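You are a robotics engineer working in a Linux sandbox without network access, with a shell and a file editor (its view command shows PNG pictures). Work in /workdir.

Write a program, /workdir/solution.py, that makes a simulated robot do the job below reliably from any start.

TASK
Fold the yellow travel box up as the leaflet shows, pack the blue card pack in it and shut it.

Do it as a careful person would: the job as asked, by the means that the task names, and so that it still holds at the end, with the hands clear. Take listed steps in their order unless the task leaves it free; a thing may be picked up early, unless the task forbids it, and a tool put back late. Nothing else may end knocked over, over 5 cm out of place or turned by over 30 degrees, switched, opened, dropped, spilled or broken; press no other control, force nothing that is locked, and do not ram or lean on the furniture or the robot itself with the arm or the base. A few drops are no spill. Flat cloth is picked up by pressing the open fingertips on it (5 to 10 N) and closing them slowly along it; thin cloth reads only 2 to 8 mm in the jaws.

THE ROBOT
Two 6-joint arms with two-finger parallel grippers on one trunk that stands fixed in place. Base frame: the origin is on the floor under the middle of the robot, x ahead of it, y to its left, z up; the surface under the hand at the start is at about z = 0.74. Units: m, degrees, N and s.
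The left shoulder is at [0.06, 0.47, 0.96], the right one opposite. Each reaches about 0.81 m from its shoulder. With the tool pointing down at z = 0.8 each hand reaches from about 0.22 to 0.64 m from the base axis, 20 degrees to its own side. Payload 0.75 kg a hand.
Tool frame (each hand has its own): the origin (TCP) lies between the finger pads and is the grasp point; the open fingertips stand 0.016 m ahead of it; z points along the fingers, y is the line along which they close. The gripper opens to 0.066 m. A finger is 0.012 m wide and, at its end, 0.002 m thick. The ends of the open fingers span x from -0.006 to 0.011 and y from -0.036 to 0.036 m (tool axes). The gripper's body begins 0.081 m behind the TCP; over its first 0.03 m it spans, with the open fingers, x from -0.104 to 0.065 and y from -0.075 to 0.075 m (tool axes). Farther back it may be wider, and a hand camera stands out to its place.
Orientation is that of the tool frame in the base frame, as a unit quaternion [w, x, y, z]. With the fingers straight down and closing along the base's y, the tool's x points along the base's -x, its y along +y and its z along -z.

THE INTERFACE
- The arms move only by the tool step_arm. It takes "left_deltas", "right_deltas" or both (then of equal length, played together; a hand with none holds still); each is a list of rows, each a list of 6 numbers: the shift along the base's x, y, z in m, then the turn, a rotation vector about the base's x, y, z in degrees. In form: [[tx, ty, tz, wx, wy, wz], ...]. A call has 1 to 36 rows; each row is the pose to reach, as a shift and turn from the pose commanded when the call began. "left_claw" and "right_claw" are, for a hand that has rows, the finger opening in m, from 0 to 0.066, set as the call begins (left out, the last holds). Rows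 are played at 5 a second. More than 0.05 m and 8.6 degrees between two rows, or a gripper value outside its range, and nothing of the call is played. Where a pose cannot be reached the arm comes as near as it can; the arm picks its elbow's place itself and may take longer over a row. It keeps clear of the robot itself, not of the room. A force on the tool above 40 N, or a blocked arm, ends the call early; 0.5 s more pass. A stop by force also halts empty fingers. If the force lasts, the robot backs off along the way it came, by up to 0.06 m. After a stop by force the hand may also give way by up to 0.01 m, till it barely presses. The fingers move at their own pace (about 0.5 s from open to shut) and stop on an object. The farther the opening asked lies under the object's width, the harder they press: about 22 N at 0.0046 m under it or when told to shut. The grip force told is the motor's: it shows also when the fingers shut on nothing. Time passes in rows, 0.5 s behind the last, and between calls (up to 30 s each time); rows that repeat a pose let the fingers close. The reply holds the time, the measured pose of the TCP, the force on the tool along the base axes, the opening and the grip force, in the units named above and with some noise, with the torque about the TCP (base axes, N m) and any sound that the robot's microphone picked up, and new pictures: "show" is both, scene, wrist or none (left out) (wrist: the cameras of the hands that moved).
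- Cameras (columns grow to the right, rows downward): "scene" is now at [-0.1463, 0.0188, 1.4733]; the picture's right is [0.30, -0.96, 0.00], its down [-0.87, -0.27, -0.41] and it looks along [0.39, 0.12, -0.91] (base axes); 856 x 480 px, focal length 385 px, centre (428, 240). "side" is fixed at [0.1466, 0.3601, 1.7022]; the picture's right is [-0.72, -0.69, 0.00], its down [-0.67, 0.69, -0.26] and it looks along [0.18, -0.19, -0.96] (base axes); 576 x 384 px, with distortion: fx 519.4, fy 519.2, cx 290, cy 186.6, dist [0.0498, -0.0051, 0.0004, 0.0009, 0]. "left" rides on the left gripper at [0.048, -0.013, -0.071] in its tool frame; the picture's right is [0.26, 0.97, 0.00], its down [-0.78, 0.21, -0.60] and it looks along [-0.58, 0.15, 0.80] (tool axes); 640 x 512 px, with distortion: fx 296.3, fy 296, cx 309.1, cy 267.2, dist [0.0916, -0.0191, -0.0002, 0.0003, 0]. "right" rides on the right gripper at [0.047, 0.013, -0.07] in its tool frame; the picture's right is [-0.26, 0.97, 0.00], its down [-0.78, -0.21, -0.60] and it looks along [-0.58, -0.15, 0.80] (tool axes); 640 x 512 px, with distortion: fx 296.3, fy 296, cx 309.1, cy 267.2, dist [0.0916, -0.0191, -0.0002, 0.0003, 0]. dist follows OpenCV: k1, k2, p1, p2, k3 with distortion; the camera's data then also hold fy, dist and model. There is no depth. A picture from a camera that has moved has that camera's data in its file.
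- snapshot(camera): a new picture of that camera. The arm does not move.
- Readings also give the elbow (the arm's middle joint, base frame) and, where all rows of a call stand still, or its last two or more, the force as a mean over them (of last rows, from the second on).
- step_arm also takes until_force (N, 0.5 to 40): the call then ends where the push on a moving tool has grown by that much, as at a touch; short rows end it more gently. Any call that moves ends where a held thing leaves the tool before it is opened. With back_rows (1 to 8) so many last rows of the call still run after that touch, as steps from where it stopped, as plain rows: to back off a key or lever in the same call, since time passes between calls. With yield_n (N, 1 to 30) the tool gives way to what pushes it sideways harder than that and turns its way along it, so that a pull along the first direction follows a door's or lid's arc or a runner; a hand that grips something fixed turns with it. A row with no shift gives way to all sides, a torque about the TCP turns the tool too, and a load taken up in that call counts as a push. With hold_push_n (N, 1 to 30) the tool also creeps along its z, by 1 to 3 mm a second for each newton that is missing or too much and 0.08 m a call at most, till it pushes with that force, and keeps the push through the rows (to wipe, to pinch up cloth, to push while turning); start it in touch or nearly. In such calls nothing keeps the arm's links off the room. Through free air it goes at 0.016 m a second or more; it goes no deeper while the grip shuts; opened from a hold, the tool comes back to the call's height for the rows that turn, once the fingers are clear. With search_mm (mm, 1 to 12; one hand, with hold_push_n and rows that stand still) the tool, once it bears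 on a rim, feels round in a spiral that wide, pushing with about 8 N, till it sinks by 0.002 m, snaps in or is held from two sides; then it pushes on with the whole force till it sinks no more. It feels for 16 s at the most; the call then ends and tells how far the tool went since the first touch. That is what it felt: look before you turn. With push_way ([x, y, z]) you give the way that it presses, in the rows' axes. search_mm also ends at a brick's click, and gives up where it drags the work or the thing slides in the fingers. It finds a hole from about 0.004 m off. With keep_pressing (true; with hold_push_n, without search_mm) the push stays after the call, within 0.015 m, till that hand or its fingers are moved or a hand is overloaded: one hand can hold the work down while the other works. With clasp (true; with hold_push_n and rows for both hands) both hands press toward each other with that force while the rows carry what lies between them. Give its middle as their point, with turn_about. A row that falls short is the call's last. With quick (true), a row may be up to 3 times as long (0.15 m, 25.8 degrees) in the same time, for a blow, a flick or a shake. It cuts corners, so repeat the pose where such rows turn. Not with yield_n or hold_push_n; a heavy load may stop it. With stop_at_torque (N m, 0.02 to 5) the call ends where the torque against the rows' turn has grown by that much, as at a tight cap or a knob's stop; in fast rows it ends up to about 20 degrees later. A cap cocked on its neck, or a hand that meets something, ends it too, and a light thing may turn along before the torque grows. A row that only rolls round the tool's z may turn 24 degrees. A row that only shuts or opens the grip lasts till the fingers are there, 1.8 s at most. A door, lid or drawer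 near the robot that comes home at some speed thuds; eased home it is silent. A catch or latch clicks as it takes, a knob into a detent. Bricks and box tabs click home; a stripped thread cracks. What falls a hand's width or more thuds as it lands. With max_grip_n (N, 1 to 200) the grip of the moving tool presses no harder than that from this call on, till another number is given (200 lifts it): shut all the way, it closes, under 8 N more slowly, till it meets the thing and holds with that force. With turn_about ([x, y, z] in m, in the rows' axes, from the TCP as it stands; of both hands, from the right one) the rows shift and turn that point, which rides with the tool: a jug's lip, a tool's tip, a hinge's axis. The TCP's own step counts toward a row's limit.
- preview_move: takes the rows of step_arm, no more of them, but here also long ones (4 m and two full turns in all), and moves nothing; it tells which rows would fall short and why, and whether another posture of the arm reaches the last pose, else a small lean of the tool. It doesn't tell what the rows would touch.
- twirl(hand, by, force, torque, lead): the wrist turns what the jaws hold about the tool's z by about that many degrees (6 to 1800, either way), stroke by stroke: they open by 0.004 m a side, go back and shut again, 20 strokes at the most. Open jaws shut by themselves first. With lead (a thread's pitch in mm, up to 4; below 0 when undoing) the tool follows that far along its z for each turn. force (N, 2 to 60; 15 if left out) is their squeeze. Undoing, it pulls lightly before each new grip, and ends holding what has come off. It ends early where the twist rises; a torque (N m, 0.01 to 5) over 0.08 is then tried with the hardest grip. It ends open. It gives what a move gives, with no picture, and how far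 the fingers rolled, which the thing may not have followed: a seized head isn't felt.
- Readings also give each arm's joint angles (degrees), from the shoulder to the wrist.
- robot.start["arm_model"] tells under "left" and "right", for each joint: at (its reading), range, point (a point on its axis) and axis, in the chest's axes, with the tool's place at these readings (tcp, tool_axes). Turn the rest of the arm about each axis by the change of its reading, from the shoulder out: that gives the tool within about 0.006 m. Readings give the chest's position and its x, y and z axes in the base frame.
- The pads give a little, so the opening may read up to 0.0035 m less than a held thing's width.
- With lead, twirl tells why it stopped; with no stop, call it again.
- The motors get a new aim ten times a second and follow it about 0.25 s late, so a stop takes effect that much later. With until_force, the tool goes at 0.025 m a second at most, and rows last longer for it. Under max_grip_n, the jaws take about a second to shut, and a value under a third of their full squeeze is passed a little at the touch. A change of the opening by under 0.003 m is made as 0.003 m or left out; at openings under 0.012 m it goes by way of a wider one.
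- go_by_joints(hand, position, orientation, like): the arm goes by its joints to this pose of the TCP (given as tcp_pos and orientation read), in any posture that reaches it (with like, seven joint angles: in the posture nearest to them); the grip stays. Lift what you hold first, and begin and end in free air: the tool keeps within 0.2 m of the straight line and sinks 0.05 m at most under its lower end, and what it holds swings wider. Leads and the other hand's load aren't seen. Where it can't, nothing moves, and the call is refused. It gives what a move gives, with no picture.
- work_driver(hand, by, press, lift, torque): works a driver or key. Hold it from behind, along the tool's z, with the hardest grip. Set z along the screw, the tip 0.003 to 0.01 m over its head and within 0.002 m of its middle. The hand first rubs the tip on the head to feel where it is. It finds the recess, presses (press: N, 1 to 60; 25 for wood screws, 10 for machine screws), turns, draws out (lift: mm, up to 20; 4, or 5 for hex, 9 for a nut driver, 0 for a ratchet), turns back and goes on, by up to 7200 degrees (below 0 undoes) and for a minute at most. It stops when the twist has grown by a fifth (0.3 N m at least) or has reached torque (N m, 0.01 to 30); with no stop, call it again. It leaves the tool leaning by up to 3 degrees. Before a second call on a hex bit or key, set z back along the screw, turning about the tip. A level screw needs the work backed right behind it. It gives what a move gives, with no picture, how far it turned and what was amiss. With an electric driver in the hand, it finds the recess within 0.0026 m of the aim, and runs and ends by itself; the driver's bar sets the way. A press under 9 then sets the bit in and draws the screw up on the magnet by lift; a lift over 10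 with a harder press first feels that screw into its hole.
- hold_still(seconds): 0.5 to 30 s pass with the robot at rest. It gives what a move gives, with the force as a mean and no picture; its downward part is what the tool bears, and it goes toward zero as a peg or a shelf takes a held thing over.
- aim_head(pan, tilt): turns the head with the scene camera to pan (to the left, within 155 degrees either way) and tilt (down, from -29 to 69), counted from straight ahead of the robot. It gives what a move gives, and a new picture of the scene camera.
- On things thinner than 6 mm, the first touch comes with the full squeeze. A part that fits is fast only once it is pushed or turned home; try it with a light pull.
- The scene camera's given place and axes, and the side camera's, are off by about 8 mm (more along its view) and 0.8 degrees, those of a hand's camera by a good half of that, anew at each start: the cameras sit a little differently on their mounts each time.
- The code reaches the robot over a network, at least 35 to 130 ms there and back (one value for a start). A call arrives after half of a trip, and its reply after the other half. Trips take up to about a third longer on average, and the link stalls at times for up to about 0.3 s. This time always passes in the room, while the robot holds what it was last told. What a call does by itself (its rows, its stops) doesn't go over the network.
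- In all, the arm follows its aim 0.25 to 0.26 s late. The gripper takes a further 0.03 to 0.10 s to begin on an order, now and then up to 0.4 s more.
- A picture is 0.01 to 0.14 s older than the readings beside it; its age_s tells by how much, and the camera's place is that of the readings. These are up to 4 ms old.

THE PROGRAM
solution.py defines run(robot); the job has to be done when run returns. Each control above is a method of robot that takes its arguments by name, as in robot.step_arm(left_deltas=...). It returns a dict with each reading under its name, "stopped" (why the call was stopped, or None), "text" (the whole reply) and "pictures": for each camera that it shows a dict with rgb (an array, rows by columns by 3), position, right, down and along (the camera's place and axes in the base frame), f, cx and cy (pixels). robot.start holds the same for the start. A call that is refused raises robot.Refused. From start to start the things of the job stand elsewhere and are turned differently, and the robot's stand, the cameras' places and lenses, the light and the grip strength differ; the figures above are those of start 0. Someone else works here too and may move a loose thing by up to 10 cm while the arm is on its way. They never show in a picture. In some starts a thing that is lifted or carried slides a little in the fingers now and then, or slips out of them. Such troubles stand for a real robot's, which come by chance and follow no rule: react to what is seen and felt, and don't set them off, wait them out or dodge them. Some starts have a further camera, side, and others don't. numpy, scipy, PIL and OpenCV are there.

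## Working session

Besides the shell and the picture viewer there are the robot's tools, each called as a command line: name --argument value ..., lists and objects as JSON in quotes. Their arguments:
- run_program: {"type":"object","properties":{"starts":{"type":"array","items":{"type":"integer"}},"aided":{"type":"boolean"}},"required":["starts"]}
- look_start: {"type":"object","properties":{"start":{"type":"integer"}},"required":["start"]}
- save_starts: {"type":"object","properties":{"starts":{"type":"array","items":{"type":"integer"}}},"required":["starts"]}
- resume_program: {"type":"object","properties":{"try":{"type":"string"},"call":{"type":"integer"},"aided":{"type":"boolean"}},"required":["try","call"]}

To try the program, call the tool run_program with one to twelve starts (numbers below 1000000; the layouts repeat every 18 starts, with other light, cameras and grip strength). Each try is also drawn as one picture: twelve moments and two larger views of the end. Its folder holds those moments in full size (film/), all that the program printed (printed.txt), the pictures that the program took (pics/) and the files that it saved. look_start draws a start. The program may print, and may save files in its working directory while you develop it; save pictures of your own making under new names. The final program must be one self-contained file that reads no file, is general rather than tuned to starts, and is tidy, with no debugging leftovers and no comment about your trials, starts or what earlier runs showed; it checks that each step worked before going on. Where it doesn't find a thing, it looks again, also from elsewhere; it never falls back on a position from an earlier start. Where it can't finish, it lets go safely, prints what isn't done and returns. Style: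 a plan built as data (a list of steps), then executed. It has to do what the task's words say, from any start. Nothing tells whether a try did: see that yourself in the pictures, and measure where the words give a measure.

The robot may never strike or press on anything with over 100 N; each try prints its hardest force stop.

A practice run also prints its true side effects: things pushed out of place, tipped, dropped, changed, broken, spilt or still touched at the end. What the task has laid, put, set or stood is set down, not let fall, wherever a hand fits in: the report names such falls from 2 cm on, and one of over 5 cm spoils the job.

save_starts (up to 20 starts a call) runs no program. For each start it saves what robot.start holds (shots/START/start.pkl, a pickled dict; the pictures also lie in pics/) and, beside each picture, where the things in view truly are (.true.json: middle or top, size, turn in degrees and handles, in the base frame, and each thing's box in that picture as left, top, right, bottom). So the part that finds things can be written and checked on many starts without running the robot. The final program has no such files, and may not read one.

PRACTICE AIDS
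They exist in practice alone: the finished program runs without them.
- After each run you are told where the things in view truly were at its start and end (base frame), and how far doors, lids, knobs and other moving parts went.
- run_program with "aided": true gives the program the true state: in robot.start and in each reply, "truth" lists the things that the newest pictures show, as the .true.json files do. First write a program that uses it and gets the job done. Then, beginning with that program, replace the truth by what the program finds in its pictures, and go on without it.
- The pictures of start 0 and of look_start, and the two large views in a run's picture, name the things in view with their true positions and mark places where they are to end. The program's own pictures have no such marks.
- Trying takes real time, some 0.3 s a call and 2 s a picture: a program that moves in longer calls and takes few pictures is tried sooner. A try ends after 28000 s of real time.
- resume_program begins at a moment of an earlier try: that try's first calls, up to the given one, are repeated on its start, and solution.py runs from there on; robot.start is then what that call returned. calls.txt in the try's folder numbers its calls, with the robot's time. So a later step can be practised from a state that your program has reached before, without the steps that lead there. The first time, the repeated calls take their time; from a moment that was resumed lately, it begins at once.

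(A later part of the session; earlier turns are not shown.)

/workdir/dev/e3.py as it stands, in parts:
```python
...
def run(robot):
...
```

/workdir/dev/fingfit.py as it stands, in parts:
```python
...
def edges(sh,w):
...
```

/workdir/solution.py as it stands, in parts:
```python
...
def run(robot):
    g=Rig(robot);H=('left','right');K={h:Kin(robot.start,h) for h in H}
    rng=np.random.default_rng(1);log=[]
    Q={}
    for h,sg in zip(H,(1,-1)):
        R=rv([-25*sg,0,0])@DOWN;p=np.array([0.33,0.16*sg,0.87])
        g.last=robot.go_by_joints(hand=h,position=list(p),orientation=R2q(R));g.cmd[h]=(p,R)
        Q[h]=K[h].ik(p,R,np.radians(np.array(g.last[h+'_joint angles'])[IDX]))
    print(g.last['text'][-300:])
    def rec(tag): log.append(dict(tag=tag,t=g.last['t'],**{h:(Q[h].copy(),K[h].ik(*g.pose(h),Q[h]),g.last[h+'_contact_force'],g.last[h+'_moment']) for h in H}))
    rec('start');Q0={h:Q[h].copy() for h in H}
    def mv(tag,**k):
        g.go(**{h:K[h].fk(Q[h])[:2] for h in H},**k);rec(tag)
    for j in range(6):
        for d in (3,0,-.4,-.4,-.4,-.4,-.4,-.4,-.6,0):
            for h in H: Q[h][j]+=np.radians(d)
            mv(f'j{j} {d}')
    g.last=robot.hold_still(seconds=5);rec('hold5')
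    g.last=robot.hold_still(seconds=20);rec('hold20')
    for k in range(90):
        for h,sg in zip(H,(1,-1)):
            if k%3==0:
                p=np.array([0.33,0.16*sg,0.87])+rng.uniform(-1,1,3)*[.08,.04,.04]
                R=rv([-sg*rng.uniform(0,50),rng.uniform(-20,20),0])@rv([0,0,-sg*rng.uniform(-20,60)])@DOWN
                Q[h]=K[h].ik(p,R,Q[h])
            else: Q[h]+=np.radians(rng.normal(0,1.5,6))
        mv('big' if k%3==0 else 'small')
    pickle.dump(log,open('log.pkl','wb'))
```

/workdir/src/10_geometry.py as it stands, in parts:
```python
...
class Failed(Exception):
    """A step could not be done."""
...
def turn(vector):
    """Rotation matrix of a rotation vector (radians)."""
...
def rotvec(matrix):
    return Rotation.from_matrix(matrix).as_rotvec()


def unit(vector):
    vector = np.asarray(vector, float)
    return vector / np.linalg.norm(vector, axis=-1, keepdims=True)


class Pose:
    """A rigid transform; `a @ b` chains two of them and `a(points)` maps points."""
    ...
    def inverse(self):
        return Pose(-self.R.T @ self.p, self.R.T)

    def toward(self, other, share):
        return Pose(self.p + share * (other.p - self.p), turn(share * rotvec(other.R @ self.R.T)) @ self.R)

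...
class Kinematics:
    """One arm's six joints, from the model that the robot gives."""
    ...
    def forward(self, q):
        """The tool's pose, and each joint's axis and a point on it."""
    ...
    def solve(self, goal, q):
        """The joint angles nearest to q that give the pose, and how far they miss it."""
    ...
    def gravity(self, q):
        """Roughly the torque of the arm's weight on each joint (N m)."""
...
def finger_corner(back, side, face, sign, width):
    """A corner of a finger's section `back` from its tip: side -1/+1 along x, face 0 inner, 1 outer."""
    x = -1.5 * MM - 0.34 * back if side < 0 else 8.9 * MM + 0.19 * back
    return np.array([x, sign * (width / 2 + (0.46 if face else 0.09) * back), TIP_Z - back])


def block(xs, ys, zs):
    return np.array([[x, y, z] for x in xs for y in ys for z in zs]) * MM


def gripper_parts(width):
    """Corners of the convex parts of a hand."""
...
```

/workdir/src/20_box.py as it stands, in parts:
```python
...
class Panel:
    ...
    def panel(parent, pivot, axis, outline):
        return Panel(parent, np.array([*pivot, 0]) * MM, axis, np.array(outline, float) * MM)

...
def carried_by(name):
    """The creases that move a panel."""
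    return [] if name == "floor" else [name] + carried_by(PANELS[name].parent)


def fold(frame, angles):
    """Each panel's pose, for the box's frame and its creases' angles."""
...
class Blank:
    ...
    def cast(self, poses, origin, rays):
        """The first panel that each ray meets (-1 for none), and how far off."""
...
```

```bash
cd /workdir && cat > src/30_vision.py <<'E'


# ---------------------------------------------------------------- seeing

class View:
    """One picture with its lens, and the readings of the arms when it was taken."""

    def __init__(self, camera, picture, joints, widths):
        self.camera, self.joints, self.widths = camera, joints, widths
        self.rgb = picture["rgb"]
        self.focal = np.array([picture["f"], picture.get("fy", picture["f"])])
        self.centre = np.array([picture["cx"], picture["cy"]])
        self.dist = np.array(picture.get("dist", np.zeros(5)), float)
        axes = np.array([picture["right"], picture["down"], picture["along"]]).T
        self.stated = Pose(picture["position"], turn(rotvec(axes)))
        smooth = cv2.GaussianBlur(self.rgb.astype(np.float32), (0, 0), 0.7)
        red, green, blue = np.moveaxis(smooth, -1, 0)
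        self.bright = smooth.max(-1)
        self.light = np.log(red + green + 20)
        self.yellow = (green - blue) / (green + blue + 10)
        self.blue = (blue - red) / (blue + red + 10)

    def project(self, pose, points):
        local = pose.inverse()(points)
        flat = local[..., :2] / np.maximum(local[..., 2:], 1e-3)
        square = np.minimum((flat ** 2).sum(-1, keepdims=True), 3)
        return flat * (1 + self.dist[0] * square + self.dist[1] * square ** 2) * self.focal + self.centre

    def rays(self, pose, pixels):
        bent = (np.asarray(pixels) - self.centre) / self.focal
        flat = bent
        for _ in range(5):
            square = np.minimum((flat ** 2).sum(-1, keepdims=True), 3)
            flat = bent / (1 + self.dist[0] * square + self.dist[1] * square ** 2)
        return unit(np.concatenate([flat, np.ones_like(flat[..., :1])], -1) @ pose.R.T)

    def inside(self, pixels, margin=3):
        return ((pixels > margin) & (pixels < np.array(self.rgb.shape[1::-1]) - 1 - margin)).all(-1)

    def across(self, pose, points, tangents):
        """Where lines show: pixels, the picture's normals, and the pixels that they move per metre."""
        pixels = self.project(pose, points)
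        slopes = np.stack([self.project(pose, points + 1e-5 * axis) - pixels for axis in (X, Y, Z)], -1) / 1e-5
        along = np.einsum("nij,nj->ni", slopes, tangents)
        normals = unit(along[:, ::-1] * [1, -1] + 1e-9)
        return pixels, normals, np.einsum("ni,nij->nj", normals, slopes)


def sample(image, pixels):
    return map_coordinates(image, [pixels[..., 1], pixels[..., 0]], order=1, mode="nearest")


def find_steps(profiles, reach, usable=True):
    """The strongest fall in each profile (half-pixel samples, centred): its offset in pixels and its size."""
    falls = (profiles[:, :-6] - profiles[:, 6:]) * usable
    offsets = (np.arange(falls.shape[1]) - (falls.shape[1] - 1) / 2) / 2
    best = (falls * (np.abs(offsets) <= reach[:, None]) / (1 + (offsets / reach[:, None]) ** 2 / 2)).argmax(1)
    rows = np.arange(len(best))
    window = profiles[rows[:, None], best[:, None] + np.arange(7)]
    share = np.clip((window - window[:, -1:]) / (window[:, :1] - window[:, -1:] + 1e-9), 0, 1)
    return offsets[best] + (share.sum(1) - 3.5) / 2, falls[rows, best]


def blocked(hulls, origin, rays):
    """Which rays meet one of the convex bodies, each given by its planes."""
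    hit = np.zeros(rays.shape[:-1], bool)
    for planes in hulls:
        room, speed = -(planes[:, :3] @ origin + planes[:, 3]), rays @ planes[:, :3].T
        length = room / np.where(np.abs(speed) < 1e-9, 1e-9, speed)
        enter = np.where(speed < 0, length, 0).max(-1)
        hit |= (enter < np.where(speed >= 0, length, np.inf).min(-1)) & (enter > 0)
    return hit


def hull(corners, margin):
    return ConvexHull(corners).equations - [0, 0, 0, margin]


class Belief:
    """What is known of the box and of the robot's own errors, kept as an extended Kalman filter."""
    OFFSETS = {"left": slice(0, 6), "right": slice(6, 12)}
    MOUNT = {"left": slice(12, 18), "right": slice(18, 24), "scene": slice(24, 30)}
    BOX = slice(30, 36)
    ANGLES = slice(36, 36 + len(CREASES))
    SLOP = slice(ANGLES.stop, ANGLES.stop + 6)

    def __init__(self, kinematics):
        self.kinematics = kinematics
        self.x = np.zeros(self.SLOP.stop)
        self.x[self.BOX][2] = TABLE_Z + CARD / 2
        spread = np.zeros_like(self.x)
        for hand in HANDS:
            spread[self.OFFSETS[hand]] = np.array([1, 1, 1, 2.5, 2.5, 2.5]) * DEG
            spread[self.MOUNT[hand]] = [5 * MM] * 3 + [0.4 * DEG] * 3
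        spread[self.MOUNT["scene"]] = [8 * MM, 8 * MM, 12 * MM] + [0.8 * DEG] * 3
        spread[self.BOX] = [0, 0, 1 * MM, 0, 0, 0]
        self.P = np.diag(spread ** 2 + 1e-12)

    def frame(self):
        x = self.x[self.BOX]
        return Pose(x[:3], turn([x[3], x[4], 0]) @ turn(x[5] * Z))

    def angles(self):
        return dict(zip(CREASES, self.x[self.ANGLES]))

    def poses(self):
        return fold(self.frame(), self.angles())

    def angle(self, name):
        """A crease's angle and its uncertainty, in degrees."""
        k = self.ANGLES.start + CREASES.index(name)
        return self.x[k] / DEG, np.sqrt(self.P[k, k]) / DEG

    def forget(self, k, value, spread):
        self.x[k] = value
        self.P[k, :] = self.P[:, k] = 0
        self.P[k, k] = spread ** 2 + 1e-12

    def expect(self, name, degrees, spread):
        self.forget(self.ANGLES.start + CREASES.index(name), degrees * DEG, spread * DEG)

    def place(self, x, y, yaw, spread, turned):
        for k, value, doubt in ((0, x, spread), (1, y, spread), (5, yaw, turned)):
            self.forget(self.BOX.start + k, value, doubt)

    def doubt(self, spread, turned):
        """The box may have slid and turned by so much."""
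        for k, doubt in ((0, spread), (1, spread), (5, turned)):
            self.P[self.BOX.start + k, self.BOX.start + k] += doubt ** 2

    def tool(self, hand, joints):
        return self.kinematics[hand].pose(joints + self.x[self.OFFSETS[hand]])

    def camera(self, view):
        """The camera's true pose, and the screw (spin, shift at the origin) by which each state moves it."""
        screws, pose = np.zeros((len(self.x), 6)), view.stated
        if view.camera in HANDS:
            arm, joints = self.kinematics[view.camera], view.joints[view.camera]
            tool, axes, points = arm.forward(joints + self.x[self.OFFSETS[view.camera]])
            pose = tool @ arm.pose(joints).inverse() @ pose
            screws[self.OFFSETS[view.camera]] = np.hstack([axes, np.cross(points, axes)])
        for part in (self.MOUNT[view.camera], self.SLOP):
            pose = pose @ Pose(self.x[part][:3], turn(self.x[part][3:]))
            screws[part] = np.block([[np.zeros((3, 3)), pose.R.T], [pose.R.T, np.cross(pose.p, pose.R.T)]])
        return pose, screws

    def robot_hulls(self, view):
        hulls = []
        for hand in HANDS:
            joints = view.joints[hand] + self.x[self.OFFSETS[hand]]
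            tool, _, points = self.kinematics[hand].forward(joints)
            parts = gripper_parts(view.widths[hand])
            if hand == view.camera:
                hulls += [hull(tool(part), 1 * MM) for part in parts[:4]]
                continue
            hulls += [hull(tool(part), 5 * MM) for part in parts]
            cube = block((-40, 40), (-40, 40), (-40, 40))
            hulls += [hull(np.vstack([cube + points[a], cube + points[b]]), 0) for a, b in ((1, 2), (2, 4))]
        if view.camera == "scene":
            hulls.append(hull(block((-300, 175), (-620, 620), (815, 835)), 3 * MM))
        return hulls

    def search(self, view, pixels, normals, J, P, scale):
        """Pixels along each normal, as far out as the edge may lie."""
        spread = np.sqrt(np.maximum(((J @ P) * J).sum(1), 0))
        reach = np.clip(scale * spread + 2, 2, 40)
        span = np.ceil(reach.max()) + 2
        return pixels[:, None] + normals[:, None] * np.arange(-span, span + 0.1, 0.5)[:, None], reach

    def box_edges(self, view, P, scale):
        """How far the box's edges show from where they are expected, and how that hangs on the state."""
        camera, screws = self.camera(view)
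        poses = self.poses()
        R = np.array([poses[name].R for name in NAMES])[BLANK.panel]
        origins = np.array([poses[name].p for name in NAMES])[BLANK.panel]
        points = np.einsum("nij,nj->ni", R, BLANK.point) + origins
        outward, up = np.einsum("nij,nj->ni", R, BLANK.normal), R[:, :, 2]
        sight = unit(camera.p - points)
        facing, edge_on = (sight * up).sum(1), (sight * outward).sum(1)
        points = points + up * (-np.sign(facing * edge_on) * CARD / 2 * ~BLANK.hinged)[:, None]
        pixels, normals, pull = view.across(camera, points, np.cross(up, outward))
        flip = np.sign((pull * outward).sum(1))[:, None]
        normals, pull = normals * flip, pull * flip
        keep = np.flatnonzero(view.inside(pixels, 6) & (camera.inverse()(points)[:, 2] > 0.03))
        rays = view.rays(camera, pixels[keep, None] + normals[keep, None] * np.array([-4, -2.5, 2.5, 4])[:, None])
        label, reach = BLANK.cast(poses, camera.p, rays)
        own = BLANK.panel[keep, None]
        far = np.linalg.norm(points[keep] - camera.p, axis=1)
        clear = (label[:, :2] == own).all(1) & (label[:, 2] == label[:, 3]) & (label[:, 2] != own[:, 0])
        clear &= ~blocked(self.robot_hulls(view), camera.p, rays[:, [0, 3]]).any(1)
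        bare = label[:, 2] < 0
        behind = np.array([poses[name].R[:, 2] for name in NAMES])[label[:, 2]]
        creased = BLANK.hinged[keep] & (np.abs((behind * up[keep]).sum(1)) < 0.85)
        clear &= bare | creased | (~BLANK.hinged[keep] & (reach[:, 2] > far + 6 * MM))
        keep, bare = keep[clear], bare[clear]
        if not len(keep):
            return np.zeros((0, len(self.x))), np.zeros(0), np.zeros(0), keep, pixels[keep]
        points, pixels, normals, pull = points[keep], pixels[keep], normals[keep], pull[keep]

        J = -np.hstack([np.cross(points, pull), pull]) @ screws.T
        J[:, self.BOX] = np.hstack([pull, np.cross(points - poses["floor"].p, pull)])
        for k, name in enumerate(CREASES):
            moved = np.isin(BLANK.panel[keep], [j for j, other in enumerate(NAMES) if name in carried_by(other)])
            axis, pivot = poses[name].R @ PANELS[name].axis, poses[name](PANELS[name].pivot)
            J[:, self.ANGLES.start + k] = moved * (np.cross(axis, points - pivot) * pull).sum(1)

        line, reach = self.search(view, pixels, normals, J, P, scale)
        yellow, light, bright = (sample(image, line) for image in (view.yellow, view.light, view.bright))
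        seen = view.inside(line, 1)
        card = seen[:, :-6] & seen[:, 6:] & (yellow[:, :-6] > 0.3)
        miss, fall = find_steps(yellow, reach, card & (bright[:, 6:] > 25))
        found = fall > 0.13
        if not bare.all():
            both = card & (yellow[:, 6:] > 0.3)
            darker, down = find_steps(light, reach, both)
            lighter, rise = find_steps(-light, reach, both)
            miss = np.where(bare, miss, np.where(down > rise, darker, lighter))
            found = np.where(bare, found, np.maximum(down, rise) > 0.07)
        noise = np.where(bare, 1.0, 2.0)
        return J[found], miss[found], noise[found], keep[found], (pixels + normals * miss[:, None])[found]

    def finger_edges(self, view, P, scale):
        """The same for the outline of the camera's own open fingers."""
        camera, screws = self.camera(view)
        tool = self.tool(view.camera, view.joints[view.camera])
        width, lines = view.widths[view.camera], []
        for sign in (1, -1):
            ends = [[finger_corner(back, side, face, sign, width) for back in (1 * MM, 36 * MM)]
                    for side, face in ((-1, 0), (1, 1))]
            ends.append([finger_corner(0, side, 0, sign, width) for side in (-1, 1)])
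            middle = finger_corner(20 * MM, 1, 0, sign, width)
            for (a, b), count in zip(ends, (18, 18, 8)):
                lines += [(a + share * (b - a), b - a, middle) for share in np.linspace(0.1, 0.9, count)]
        points, tangents, middles = np.moveaxis(np.array(lines), 1, 0)
        points = tool(points)
        pixels, normals, pull = view.across(camera, points, unit(tangents) @ tool.R.T)
        flip = np.sign(((pixels - view.project(camera, tool(middles))) * normals).sum(1))[:, None]
        normals, pull = normals * flip, pull * flip
        J = np.zeros((len(points), len(self.x)))
        mount = self.MOUNT[view.camera]
        J[:, mount] = -np.hstack([np.cross(points, pull), pull]) @ screws[mount].T
        line, reach = self.search(view, pixels, normals, J, P, scale)
        bright = sample(view.bright, line)
        miss, rise = find_steps(-bright, reach, bright[:, :-6] < 90)
        found = rise > 22
        return (J[found], miss[found], np.full(found.sum(), 0.7), np.flatnonzero(found),
                (pixels + normals * miss[:, None])[found])

    def fit(self, view, edges):
        """Takes in one picture. Returns which of the edge points were found where they are now expected."""
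        slop = [0.6 * MM] * 3 + [0.15 * DEG] * 3 if view.camera in HANDS else [0.1 * MM] * 3 + [0.01 * DEG] * 3
        for k, spread in zip(range(self.SLOP.start, self.SLOP.stop), slop):
            self.forget(k, 0, spread)
        start, prior = self.x.copy(), self.P
        P = prior
        for narrow in (1, 0.6, 0.35, 0.2, 0.1, 0.03, 0, 0):
            J, miss, noise, which, pixels = edges(view, narrow ** 2 * prior + P * (narrow < 1), 2.5)
            target = miss + J @ (self.x - start)
            width = noise + narrow * np.sqrt(np.maximum(((J @ prior) * J).sum(1), 0))
            left = miss
            for _ in range(6):
                weight = 1 / (1 + (left / width) ** 2) ** 2 / (8 * noise ** 2)
                P = np.linalg.solve(np.eye(len(start)) + prior @ J.T @ (J * weight[:, None]), prior)
                step = P @ J.T @ (weight * target)
                left = target - J @ step
                width = np.maximum(noise, 0.8 * width)
            self.x = start + step
        self.P = (P + P.T) / 2
        agree = np.abs(left) < 1.5 * noise
        view.matched = pixels[agree]
        return which[agree]


def table_map(view, pose, height, cell):
    """The picture's pixel for each cell of a level grid, and the grid."""
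    xs, ys = np.meshgrid(np.arange(-0.1, 1.0, cell), np.arange(-0.7, 0.8, cell), indexing="ij")
    grid = np.stack([xs, ys, np.full_like(xs, height)], -1)
    pixels = view.project(pose, grid)
    return pixels, grid, view.inside(pixels) & (pose.inverse()(grid)[..., 2] > 0.05)


def find_blank(belief, view):
    """The flat blank's place and heading, and how well its shape fits there (up to 1)."""
    cell = 4 * MM
    pixels, grid, seen = table_map(view, belief.camera(view)[0], TABLE_Z, cell)
    bright = sample(view.bright, pixels)
    lit = seen & (bright > 0.45 * np.percentile(bright[seen], 90))
    evidence = (lit * np.clip((sample(view.yellow, pixels) - 0.33) / 0.08, -1, 1)).astype(np.float32)
    near = np.stack(np.meshgrid(*[np.arange(-72, 73) * cell] * 2, indexing="ij"), -1)
    best = (-np.inf,)
    for yaw in np.arange(-180, 180, 3) * DEG:
        shape = (BLANK.label(near @ turn(yaw * Z)[:2, :2]) >= 0).astype(np.float32)
        rim = cv2.dilate(shape, np.ones((9, 9))) - shape
        score = cv2.filter2D(evidence, -1, shape - rim, borderType=cv2.BORDER_CONSTANT) / (shape + rim).sum()
        at = np.unravel_index(score.argmax(), score.shape)
        best = max(best, (score[at], *grid[at][:2], yaw))
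    return best
E
cat > src/40_motion.py <<'E'


# ---------------------------------------------------------------- moving

POINT_DOWN = np.diag([-1.0, 1, -1])


class Arm:
    """Keeps one arm's commanded joints, and leads them by their friction and sag."""
    FRICTION = np.array([0.28, 0.55, 0.5, 0.15, 0.12, 0.15]) * DEG
    SAG_PER_NM = np.array([0, 0.155, 0.22, 0.4, 0.4, 0]) * DEG

    def __init__(self, start, hand):
        self.hand, self.kinematics = hand, Kinematics(start, hand)
        self.read(start)
        self.aim, self.command = self.joints, self.kinematics.pose(self.joints)
        self.bias = np.array([0.08, 0, 0, 0, -0.2, 0]) * DEG
        self.lead = np.zeros(6)

    def read(self, reply):
        w, *xyz = reply[self.hand + "_orientation"]
        pose = Pose(reply[self.hand + "_tcp_pos"], Rotation.from_quat([*xyz, w]).as_matrix())
        rough = np.array(reply[self.hand + "_joint angles"])[Kinematics.JOINTS] * DEG
        self.joints = self.kinematics.solve(pose, rough)[0]
        self.width = reply[self.hand + "_grip_width"]
        self.force = np.array(reply[self.hand + "_contact_force"])

    def commands(self, path):
        """The poses to command so that the joints pass through the given angles."""
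        poses = []
        for q in path:
            self.lead = np.clip(self.lead + (q - self.aim) / (0.15 * DEG), -1, 1)
            self.aim = q
            sag = self.SAG_PER_NM * self.kinematics.gravity(q) + self.bias
            poses.append(self.kinematics.pose(q - sag + self.FRICTION * self.lead))
        return poses


class Rig:
    """The robot, moved in true places of the base frame."""

    def __init__(self, robot):
        self.robot = robot
        self.arms = {hand: Arm(robot.start, hand) for hand in HANDS}
        self.belief = Belief({hand: arm.kinematics for hand, arm in self.arms.items()})

    def take(self, reply):
        for arm in self.arms.values():
            arm.read(reply)
        self.reply = reply

    def tool(self, hand):
        """Where the hand is."""
        return self.belief.tool(hand, self.arms[hand].joints)

    def aim(self, hand):
        """Where the hand was last sent."""
        return self.belief.tool(hand, self.arms[hand].aim)

    def view(self, camera, reply=None):
        reply = reply or self.robot.snapshot(camera=camera)
        return View(camera, reply["pictures"][camera], {hand: arm.joints for hand, arm in self.arms.items()},
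                    {hand: arm.width for hand, arm in self.arms.items()})

    def jump(self, hand, pose):
        """Goes by the joints to a pose as read, after which the commanded pose is known exactly."""
        arm = self.arms[hand]
        *xyz, w = Rotation.from_matrix(pose.R).as_quat()
        self.take(self.robot.go_by_joints(hand=hand, position=pose.p.tolist(), orientation=[float(v) for v in (w, *xyz)]))
        arm.aim, arm.command = arm.joints, pose

    def move(self, paths, speed=0.1, spin=30, grip=None, pause=0, **options):
        """Takes each hand through its list of poses; the hands reach their poses in step."""
        count = max(len(path) for path in paths.values())
        legs = {hand: [self.aim(hand), *path, *[path[-1]] * (count - len(path))] for hand, path in paths.items()}
        times = [0]
        for k in range(count):
            gaps = np.array([leg[k].gap(leg[k + 1]) for leg in legs.values()]).max(0)
            times.append(times[-1] + max(gaps[0] / speed, gaps[1] / (spin * DEG), 1e-3))
        marks = np.interp(np.linspace(0, times[-1], int(np.ceil(5 * times[-1])) + 1)[1:], times, range(count + 1))
        commands = {}
        for hand, leg in legs.items():
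            arm, offsets, path = self.arms[hand], self.belief.x[Belief.OFFSETS[hand]], []
            q = arm.aim + offsets
            for mark in marks:
                k = min(int(mark), count - 1)
                q, miss = arm.kinematics.solve(leg[k].toward(leg[k + 1], mark - k), q)
                if miss > 4 * MM:
                    raise Failed(f"the {hand} hand cannot reach {leg[k + 1].p.round(3)}")
                path.append(q - offsets)
            commands[hand] = arm.commands(path + path[-1:] * pause)
        self.play(commands, {hand + "_claw": float(width) for hand, width in (grip or {}).items()} | options)

    def play(self, commands, options):
        total = len(next(iter(commands.values())))
        for first in range(0, total, 36):
            rows = {}
            for hand, poses in commands.items():
                arm, part = self.arms[hand], poses[first:first + 36]
                rows[hand + "_deltas"] = [[*(pose.p - arm.command.p).tolist(),
                                           *(rotvec(pose.R @ arm.command.R.T) / DEG).tolist()] for pose in part]
                arm.command = part[-1]
            self.take(self.robot.step_arm(**rows, **options))
            if self.reply["stopped"]:
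                raise Failed("a move was stopped: " + str(self.reply["stopped"]))

    def settle(self, hand, pose, within=1 * MM):
        """Brings a hand that is free, and nearly there, onto a pose."""
        arm = self.arms[hand]
        for _ in range(4):
            if np.linalg.norm(self.tool(hand).p - pose.p) < within:
                break
            arm.bias += 0.5 * np.clip(arm.joints - arm.aim, -0.5 * DEG, 0.5 * DEG)
            arm.aim = arm.joints
            self.move({hand: [pose]})


def hand_at(point, R, finger=0, width=0):
    """The tool's pose that puts a fingertip (finger +1 or -1; 0: between both) at a point."""
    return Pose(np.asarray(point) - R @ [TIP_X, finger * width / 2, TIP_Z], R)


def attitude(heading, lean=0, toward=0):
    """Fingers down, turned by `heading`; then the wrist leans by `lean` toward the bearing `toward` (degrees)."""
    return turn(lean * DEG * np.array([-np.sin(toward * DEG), np.cos(toward * DEG), 0])) @ turn(heading * DEG * Z) @ POINT_DOWN
E
cat > dev/build.py <<'E'
import sys,glob
s=''.join(open(f).read() for f in sorted(glob.glob('/workdir/src/*.py')))
open('/workdir/dev/core.py','w').write(s+'\n'+open('/workdir/dev/harness.py').read())
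if len(sys.argv)>1: s+='\n'+open('/workdir/dev/harness.py').read()+'\n'+open(sys.argv[1]).read()
open('/workdir/solution.py','w').write(s)
compile(s,'solution.py','exec')
E
cat > dev/harness.py <<'E'
# ---- development harness
import pickle,os,time,glob
np.set_printoptions(precision=2,suppress=True,linewidth=170)
def overlay(belief,view,gamma=.75):
    im=(255*(view.rgb/255.)**gamma).astype(np.uint8).copy();cam=belief.camera(view)[0];poses=belief.poses()
    P=np.array([poses[NAMES[k]](p) for k,p in zip(BLANK.panel,BLANK.point)]);px=view.project(cam,P)
    ok=view.inside(px)&(cam.inverse()(P)[:,2]>.02);lab,reach=BLANK.cast(poses,cam.p,unit(P-cam.p));ok&=reach>np.linalg.norm(P-cam.p,axis=1)-.004
    for q in px[ok]: im[int(q[1]+.5),int(q[0]+.5)]=(255,0,0)
    for q in getattr(view,'matched',[]):
        if view.inside(q): im[int(q[1]+.5),int(q[0]+.5)]=(0,0,255)
    return im
def sheet(ims,fn,cols=3):
    h=max(i.shape[0] for i in ims);w=max(i.shape[1] for i in ims);W=np.zeros((h*((len(ims)+cols-1)//cols),w*cols,3),np.uint8)
    for k,i in enumerate(ims): W[k//cols*h:k//cols*h+i.shape[0],k%cols*w:k%cols*w+i.shape[1]]=i
    cv2.imwrite(fn,W[...,::-1])
E
python3 dev/build.py && cat > dev/t1.py <<'E'
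import sys;sys.path.insert(0,'/workdir/dev')
from core import *
import json
class R: pass
def truth(s):
    th={}
    for f in glob.glob(f'shots/{s}/pics/*.true.json'):
        for t in json.load(open(f))['things']: th[t['name']]=t
    return th
if __name__=='__main__':
  for s in range(18):
    r=R();r.start=pickle.load(open(f'shots/{s}/start.pkl','rb'));g=Rig(r);b=g.belief;t0=time.time()
    v=g.view('scene',r.start);sc,x,y,yaw=find_blank(b,v);t1=time.time();b.place(x,y,yaw,5*MM,2*DEG);n=b.fit(v,b.box_edges);t2=time.time()
    T=truth(s)['yellow travel box'];o=[]
    for h in HANDS: o.append(len(b.fit(g.view(h,r.start),b.finger_edges)))
    print(s,round(sc,2),len(n),(b.x[b.BOX][:3]-T['centre'])*1000,round(b.x[35]/DEG-T['yaw']-90,1),o,b.x[12:15]*1e3,round(t1-t0,2),round(t2-t1,2))
E
python3 dev/t1.py
```

```text
0 0.67 220 [-14.49  -7.76  -0.23] -0.6 [88, 88] [-1.38  0.1  -1.67] 0.64 0.18
1 0.86 384 [-10.03  -4.5   -0.25] -0.3 [88, 88] [-4.91  0.83  2.89] 0.64 0.19
2 0.9 389 [-2.05 -5.66 -0.22] 0.2 [88, 87] [-3.09  0.79  4.41] 0.62 0.19
3 0.86 337 [-6.7  -2.78 -0.22] 0.1 [88, 88] [-3.78 -0.49 10.88] 0.64 0.19
4 0.91 355 [  1.56 -25.19  -0.18] -0.2 [88, 88] [-1.3  -1.02  2.52] 0.64 0.18
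5 0.63 268 [-7.94  7.66 -0.2 ] -0.8 [85, 80] [ 2.99  4.04 -3.8 ] 0.64 0.18
6 0.9 378 [10.36 -8.97 -0.19] 0.3 [88, 88] [ -3.92   1.69 -11.89] 0.63 0.18
7 0.6 217 [-0.95  0.23 -0.21] -0.5 [88, 88] [ 1.58 -2.46 -0.96] 0.63 0.18
8 0.81 375 [19.96 15.53 -0.1 ] -0.2 [88, 88] [ 0.04 -5.91 -0.99] 0.63 0.19
9 0.71 298 [-3.54 -3.22 -0.28] 0.6 [88, 86] [ 2.03 -4.91 -8.84] 0.56 0.17
10 0.93 469 [ 2.68 -3.36 -0.23] 0.2 [88, 88] [-0.75  0.5  -4.66] 0.56 0.19
11 0.92 397 [18.35  0.9  -0.23] 0.7 [88, 86] [-2.23 -0.95  0.5 ] 0.55 0.18
12 0.93 446 [-6.36 -0.62 -0.2 ] -0.1 [84, 37] [-1.    0.72  2.76] 0.57 0.19
13 0.92 443 [ 4.55  7.75 -0.19] 0.1 [88, 88] [-3.59  5.39 -1.76] 0.57 0.18
14 0.79 317 [ 4.27 -2.64 -0.14] 0.2 [88, 88] [ 1.47  3.95 -2.13] 0.56 0.17
15 0.8 346 [18.01 -3.92 -0.24] 0.6 [88, 88] [-1.69  1.06 -6.04] 0.57 0.17
16 0.9 371 [-9.38 -0.49 -0.22] 0.8 [88, 88] [-2.56 -4.45 -5.71] 0.58 0.18
17 0.84 330 [ 6.59  0.16 -0.2 ] 0.3 [88, 87] [-0.29 -0.47 -2.42] 0.57 0.17
```

```bash
cd /workdir && cat > dev/t2.py <<'E'
import sys;sys.path.insert(0,'/workdir/dev')
from core import *
import json
class R: pass
for run in('003_start9','003_start27'):
    r=R();r.start=pickle.load(open('shots/9/start.pkl','rb'))
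    for c in('scene','left','right'):
        r.start['pictures'][c]={k:(np.array(v) if isinstance(v,list) else v) for k,v in json.load(open(f'runs/{run}/pics/000_{c}.json')).items()};r.start['pictures'][c]['rgb']=cv2.imread(f'runs/{run}/pics/000_{c}.png')[...,::-1]
    g=Rig(r);b=g.belief
    v=g.view('scene',r.start);sc,x,y,yaw=find_blank(b,v);b.place(x,y,yaw,20*MM,2*DEG);n=b.fit(v,b.box_edges)
    for h in HANDS: b.fit(g.view(h,r.start),b.finger_edges)
    ims=[];E=[]
    for h in HANDS:
        for k in range(22):
            d=pickle.load(open(f'runs/{run}/{h}{k}.pkl','rb'));g.take(d);v=g.view(h,d)
            if k in(0,1): b.fit(v,b.finger_edges)
            b.x[b.SLOP]=0
            rel=lambda:b.frame().inverse()@b.camera(v)[0]@Pose([0,0,.1])
            a=rel();n=b.fit(v,b.box_edges);c=rel();e=np.r_[(c.p-a.p)*1e3,rotvec(c.R@a.R.T)/DEG];E.append(e)
            if k<4: print(h,k,len(n),e)
            if k in(0,5,12): ims.append(overlay(b,v))
        print('  later innov rms',np.sqrt((np.array(E[-16:])**2).mean(0)),'off',b.x[b.OFFSETS[h]]/DEG,b.x[b.MOUNT[h]]*[1e3,1e3,1e3,57,57,57])
    print('box',b.x[b.BOX][:3]*1e3,b.x[35]/DEG)
sheet(ims,'pics/t.png')
E
python3 dev/t2.py
```

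```text
left 0 133 [2.68 4.67 5.09 1.7  2.02 3.43]
left 1 102 [ 1.99 -2.14  1.41 -0.43  0.6   0.22]
left 2 110 [-0.21  0.13 -0.46 -0.22 -0.04 -0.05]
left 3 53 [ 0.09  0.11 -0.43  0.04  0.04  0.04]
  later innov rms [0.22 0.32 0.16 0.06 0.05 0.05] off [-0.62  0.07 -0.57  2.26  2.23  3.27] [ 2.86 -4.73 -9.21  0.21 -0.43 -0.18]
right 0 122 [-0.12  6.98  3.37  2.78 -1.4  -1.36]
right 1 79 [ 0.09 -0.13  0.58  0.22 -0.17 -0.15]
right 2 79 [ 1.04 -1.55 -0.08  0.05 -0.11 -0.21]
right 3 32 [ 0.14  0.29  0.3   0.08 -0.04  0.01]
  later innov rms [0.28 0.29 0.5  0.1  0.08 0.05] off [-0.46  0.06 -0.22  2.98 -2.36 -2.14] [ 2.32 -2.79  4.38 -0.59 -0.08  0.04]
box [289.7   13.64 740.76] 18.30457530762587
left 0 122 [-13.41  10.84 -16.43   1.33   3.16   3.65]
left 1 0 [-0.14 -0.01 -0.06  0.01  0.01 -0.03]
left 2 102 [-2.96 -1.34 -2.33 -0.19 -0.56  0.38]
left 3 44 [ 1.03 -1.39  0.13 -0.1   0.04  0.08]
  later innov rms [0.32 0.12 0.09 0.04 0.06 0.03] off [-0.16  1.67  0.69  2.72 -0.74  2.35] [  4.05  18.15 -31.76  -0.24  -0.22  -0.33]
right 0 111 [18.27 -9.42 13.88  1.48 -1.96 -0.89]
right 1 0 [ 0.04 -0.06  0.03 -0.   -0.01 -0.  ]
right 2 37 [ 3.07 -0.95  1.57  0.11 -0.52 -0.36]
right 3 14 [ 0.07  0.98  0.3   0.05 -0.03  0.09]
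  later innov rms [0.1  0.06 0.06 0.02 0.02 0.01] off [-2.18 -0.94 -1.    0.39 -0.4  -1.92] [ -6.57 -22.34   1.57   0.47  -0.23   0.08]
box [286.03   4.79 740.68] 17.261660594145965
```

View /workdir/pics/t.png

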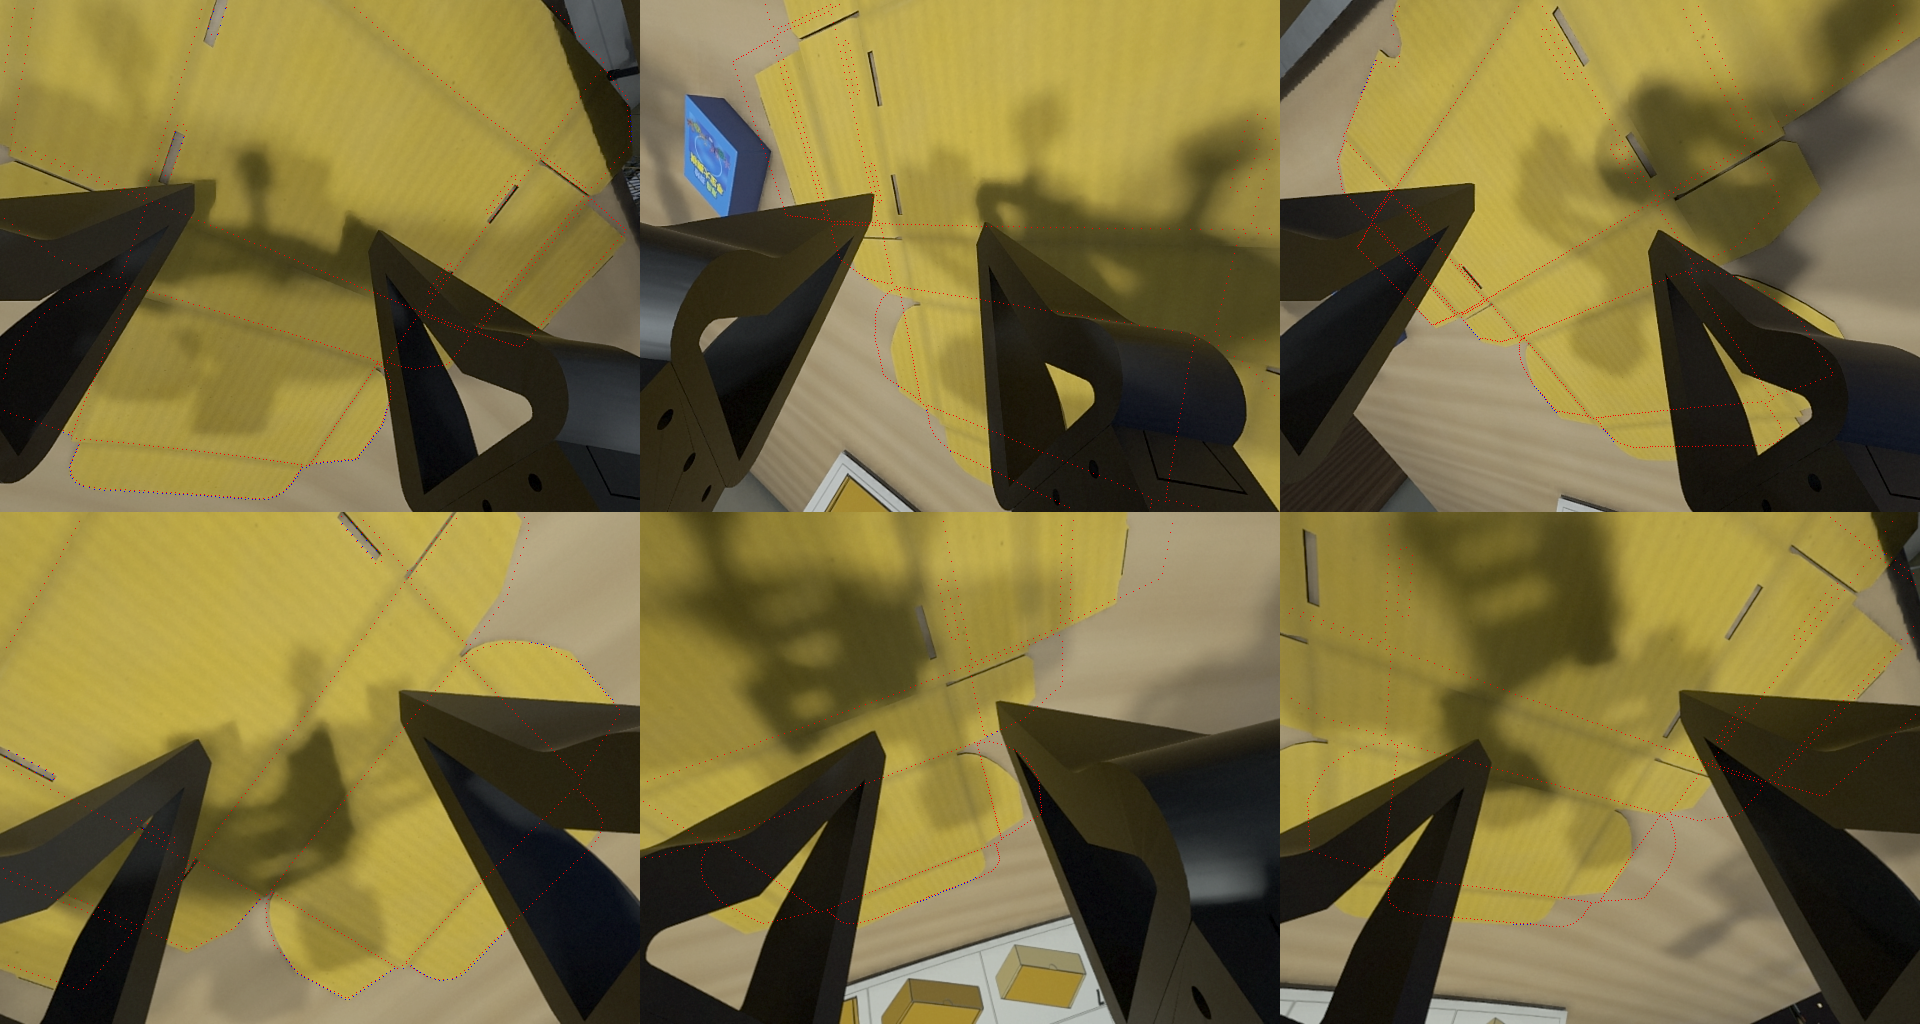

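save_starts --starts '[27,100,101,102,103,104,105,106,107,108,109,110,111,112,113,114,115,116,117]'

```text
shots/27: start.pkl, pics/000_scene.true.json, pics/000_right.true.json, pics/000_left.true.json, pics/000_side.true.json
shots/100: start.pkl, pics/000_scene.true.json, pics/000_right.true.json, pics/000_left.true.json, pics/000_side.true.json
shots/101: start.pkl, pics/000_scene.true.json, pics/000_right.true.json, pics/000_left.true.json, pics/000_side.true.json
shots/102: start.pkl, pics/000_scene.true.json, pics/000_right.true.json, pics/000_left.true.json, pics/000_side.true.json
shots/103: start.pkl, pics/000_scene.true.json, pics/000_right.true.json, pics/000_left.true.json, pics/000_side.true.json
shots/104: start.pkl, pics/000_scene.true.json, pics/000_right.true.json, pics/000_left.true.json, pics/000_side.true.json
shots/105: start.pkl, pics/000_scene.true.json, pics/000_right.true.json, pics/000_left.true.json, pics/000_side.true.json
shots/106: start.pkl, pics/000_scene.true.json, pics/000_right.true.json, pics/000_left.true.json, pics/000_side.true.json
shots/107: start.pkl, pics/000_scene.true.json, pics/000_right.true.json, pics/000_left.true.json, pics/000_side.true.json
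shots/108: start.pkl, pics/000_scene.true.json, pics/000_right.true.json, pics/000_left.true.json, pics/000_side.true.json
shots/109: start.pkl, pics/000_scene.true.json, pics/000_right.true.json, pics/000_left.true.json, pics/000_side.true.json
shots/110: start.pkl, pics/000_scene.true.json, pics/000_right.true.json, pics/000_left.true.json, pics/000_side.true.json
shots/111: start.pkl, pics/000_scene.true.json, pics/000_right.true.json, pics/000_left.true.json, pics/000_side.true.json
shots/112: start.pkl, pics/000_scene.true.json, pics/000_right.true.json, pics/000_left.true.json, pics/000_side.true.json
shots/113: start.pkl, pics/000_scene.true.json, pics/000_right.true.json, pics/000_left.true.json, pics/000_side.true.json
shots/114: start.pkl, pics/000_scene.true.json, pics/000_right.true.json, pics/000_left.true.json, pics/000_side.true.json
shots/115: start.pkl, pics/000_scene.true.json, pics/000_right.true.json, pics/000_left.true.json, pics/000_side.true.json
shots/116: start.pkl, pics/000_scene.true.json, pics/000_right.true.json, pics/000_left.true.json, pics/000_side.true.json
shots/117: start.pkl, pics/000_scene.true.json, pics/000_right.true.json, pics/000_left.true.json, pics/000_side.true.json
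```

```bash
cd /workdir && python3 - <<'E'
s=open('dev/t2.py').read()
a=s.index("    for c in('scene'");b=s.index("    g=Rig")
s=(s[:a]+s[b:]).replace("'shots/9/start.pkl'","f'shots/{run[9:]}/start.pkl'")
open('dev/t2.py','w').write(s)
E
python3 dev/t2.py; python3 - <<'E'
import sys;sys.path.insert(0,'/workdir/dev')
from core import *
class R: pass
for s in [27]+list(range(100,118)):
    r=R();r.start=pickle.load(open(f'/workdir/shots/{s}/start.pkl','rb'));g=Rig(r);b=g.belief
    print(s,[len(b.fit(g.view(h,r.start),b.finger_edges)) for h in HANDS],list(r.start['pictures'])[3:],end='; ')
E
```

```text
left 0 133 [2.68 4.67 5.09 1.7  2.02 3.43]
left 1 102 [ 1.99 -2.14  1.41 -0.43  0.6   0.22]
left 2 110 [-0.21  0.13 -0.46 -0.22 -0.04 -0.05]
left 3 53 [ 0.09  0.11 -0.43  0.04  0.04  0.04]
  later innov rms [0.22 0.32 0.16 0.06 0.05 0.05] off [-0.62  0.07 -0.57  2.26  2.23  3.27] [ 2.86 -4.73 -9.21  0.21 -0.43 -0.18]
right 0 122 [-0.12  6.98  3.37  2.78 -1.4  -1.36]
right 1 79 [ 0.09 -0.13  0.58  0.22 -0.17 -0.15]
right 2 79 [ 1.04 -1.55 -0.08  0.05 -0.11 -0.21]
right 3 32 [ 0.14  0.29  0.3   0.08 -0.04  0.01]
  later innov rms [0.28 0.29 0.5  0.1  0.08 0.05] off [-0.46  0.06 -0.22  2.98 -2.36 -2.14] [ 2.32 -2.79  4.38 -0.59 -0.08  0.04]
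box [289.7   13.64 740.76] 18.30457530762587
left 0 157 [-11.86   5.47   6.4    1.1    1.93   3.8 ]
left 1 108 [-0.34 -4.97 -0.22 -0.34  0.33 -0.1 ]
left 2 132 [ 0.57 -0.11 -0.82 -0.25 -0.04  0.03]
left 3 52 [ 1.44  0.07  0.24  0.07 -0.12 -0.12]
  later innov rms [0.29 0.4  0.28 0.06 0.08 0.05] off [-0.15  0.22 -0.82  2.18  2.11  3.5 ] [  8.73   2.38 -11.8   -0.37  -0.39  -0.31]
right 0 90 [-4.22  6.75  2.83  1.92 -1.01 -1.71]
right 1 79 [-1.05 -1.82  1.48  0.83 -0.65 -0.1 ]
right 2 65 [ 0.92 -0.97 -0.32  0.08  0.02 -0.22]
right 3 27 [ 0.04 -0.38  0.04  0.02 -0.03  0.  ]
  later innov rms [0.36 0.24 0.35 0.05 0.08 0.06] off [-0.39  0.08 -0.11  2.86 -2.33 -2.18] [ 3.74  1.48 -1.   -0.31  0.01 -0.39]
box [288.89  12.82 740.06] 18.351550716269006
27 [88, 88] ['side']; 100 [88, 88] ['side']; 101 [88, 88] ['side']; 102 [88, 88] ['side']; 103 [88, 88] ['side']; 104 [88, 88] ['side']; 105 [88, 88] ['side']; 106 [88, 88] ['side']; 107 [88, 88] ['side']; 108 [88, 88] ['side']; 109 [88, 88] ['side']; 110 [88, 47] ['side']; 111 [88, 88] ['side']; 112 [88, 88] ['side']; 113 [81, 86] ['side']; 114 [87, 88] ['side']; 115 [88, 88] ['side']; 116 [88, 88] ['side']; 117 [88, 88] ['side']; 
```

```bash
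cd /workdir && cat >> dev/harness.py <<'E'
class Count:
    """counts calls like calls.txt does"""
    def __init__(s,robot,n=0): s._r=robot;s.n=n;s.start=robot.start;s.truth={}
    def __getattr__(s,k):
        f=getattr(s._r,k)
        def call(**kw):
            s.n+=1;r=f(**kw)
            if r.get('pictures'): s.truth={t['name'].replace('yellow travel box ','').replace(' wall','').replace(' lid',''):t for t in r.get('truth',[])}
            for key,val in r.items():
                if 'sound' in key or 'hear' in key: print('  SOUND',s.n,key,val)
            return r
        return call
def ang(g,names=None):
    T=g.robot.truth;b=T.get('yellow travel box')
    short=lambda n:''.join(w[0] for w in n.split()) if ' ' in n else n
    return (f"box {b['centre']} {b['yaw']+90:.0f} t{b['tilt']} " if b else '')+' '.join(f"{short(n)}={t['now']:.0f}" for n,t in sorted(T.items()) if 'now' in t and (abs(t['now'])>=.5 if names is None else n in names))
def checkpoint(g,name,extra=None):
    r=g.robot;g.robot=None;rep=g.reply;g.reply=None
    pickle.dump((r.n,{h:{k:(v if not isinstance(v,Pose) else (v.p,v.R)) for k,v in a.__dict__.items() if k!='kinematics'} for h,a in g.arms.items()},g.belief.x,g.belief.P,getattr(g,'start0',None) or {k:v for k,v in r.start.items() if k!='pictures'},extra),open(f'ck_{name}.pkl','wb'));g.robot=r;g.reply=rep
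    print('CHECKPOINT',name,'call',r.n)
def restore(robot,path):
    n,arms,x,P,st,extra=pickle.load(open(path,'rb'))
    c=Count(robot,n);c.start=st;g=Rig(c);g.start0=st;g.belief.x,g.belief.P=x,P
    for h,d in arms.items():
        for k,v in d.items(): setattr(g.arms[h],k,Pose(*v) if isinstance(v,tuple) else v)
    g.reply=robot.start;g.extra=extra
    return g
SHOTS=[]
def shot(g,cam,tag='',crop=True):
    v=g.view(cam);im=(255*(v.rgb/255.)**.75).astype(np.uint8)
    if cam=='scene':
        c=v.project(v.stated,g.belief.frame()([0.03,0,.04])).astype(int);x0=np.clip(c[0]-100,0,im.shape[1]-200);y0=np.clip(c[1]-80,0,im.shape[0]-160)
        im=cv2.resize(im[y0:y0+160,x0:x0+200],(480,384),interpolation=cv2.INTER_CUBIC)
    else: im=cv2.resize(im[::-1,::-1],(480,384),interpolation=cv2.INTER_AREA)
    im=im.copy();cv2.putText(im,f'{len(SHOTS)} {cam} {tag}',(5,16),0,.55,(255,255,255),1);SHOTS.append(im);sheet(SHOTS,'sheet.png',4)
    print(f'[{len(SHOTS)-1}] {tag}:',ang(g));return v
def tip(g,h,finger=0):
    return (g.belief.frame().inverse()@g.tool(h))([TIP_X,finger*g.arms[h].width/2,TIP_Z])*1e3
def B(g,p,R,finger=0,width=0): return g.belief.frame()@hand_at(np.array(p)*MM,R,finger,width)
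def calib(robot):
    g=Rig(Count(robot));b=g.belief
    for h in HANDS: g.jump(h,Pose([.33,.3*SIDE[h],1.0],attitude(-30*SIDE[h])))
    g.take(g.robot.aim_head(pan=5,tilt=55));v=g.view('scene',g.reply)
    sc,x,y,yaw=find_blank(b,v);b.place(x,y,yaw,20*MM,2*DEG);b.fit(v,b.box_edges)
    for h in HANDS:
        s=SIDE[h]
        for k,(p,R) in enumerate([((0,60*s,130),attitude(-20*s,10,120*s)),((-20,110*s,70),attitude(-90*s,30,100*s)),((30,120*s,60),attitude(0,35,90*s))]):
            g.move({h:[B(g,p,R)]},speed=.2,spin=40,show='wrist');v=g.view(h,g.reply)
            if k==0: b.fit(v,b.finger_edges)
            n=b.fit(v,b.box_edges)
        g.move({h:[B(g,(0,220*s,120),attitude(-40*s,30,90*s))]},speed=.2,spin=40)
    return g
E
cat > dev/e4.py <<'E'
def run(robot):
    g=calib(robot);W=WIDE_OPEN
    Rh=attitude(90,30,-90)
    g.move({'right':[B(g,(0,-20,40),Rh),B(g,(0,-20,8),Rh)]});print('above',tip(g,'right'))
    g.move({'right':[B(g,(0,-20,-9),Rh)]},speed=.03,pause=2);print('press',tip(g,'right',1),tip(g,'right',-1),g.arms['right'].force)
    checkpoint(g,'held')
    R=attitude(0,52,90);L=lambda p,R=R:B(g,p,R,1,W)
    g.move({'left':[L((0,200,40)),L((0,200,6))]});print('above',tip(g,'left',1))
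    g.move({'left':[L((0,200,-5))]},speed=.03,pause=1);print('touch',tip(g,'left',1),g.arms['left'].force)
    shot(g,'left','touch')
    for v in(188,183,176):
        g.move({'left':[L((0,v,-5))]},speed=.02);print(v,tip(g,'left',1),g.arms['left'].force);shot(g,'left',f'v{v}')
    for a in(10,30,60):
        r=176-90.6
        g.move({'left':[L((0,90.6+r*np.cos(a*DEG),r*np.sin(a*DEG)))]},speed=.03);print(a,tip(g,'left',1));shot(g,'scene',f'a{a}')
    g.move({'left':[L((0,220,70))]});shot(g,'scene','off')
    print(g.reply['text'][-500:])
E
python3 dev/build.py dev/e4.py
```

```text
(no output)
```

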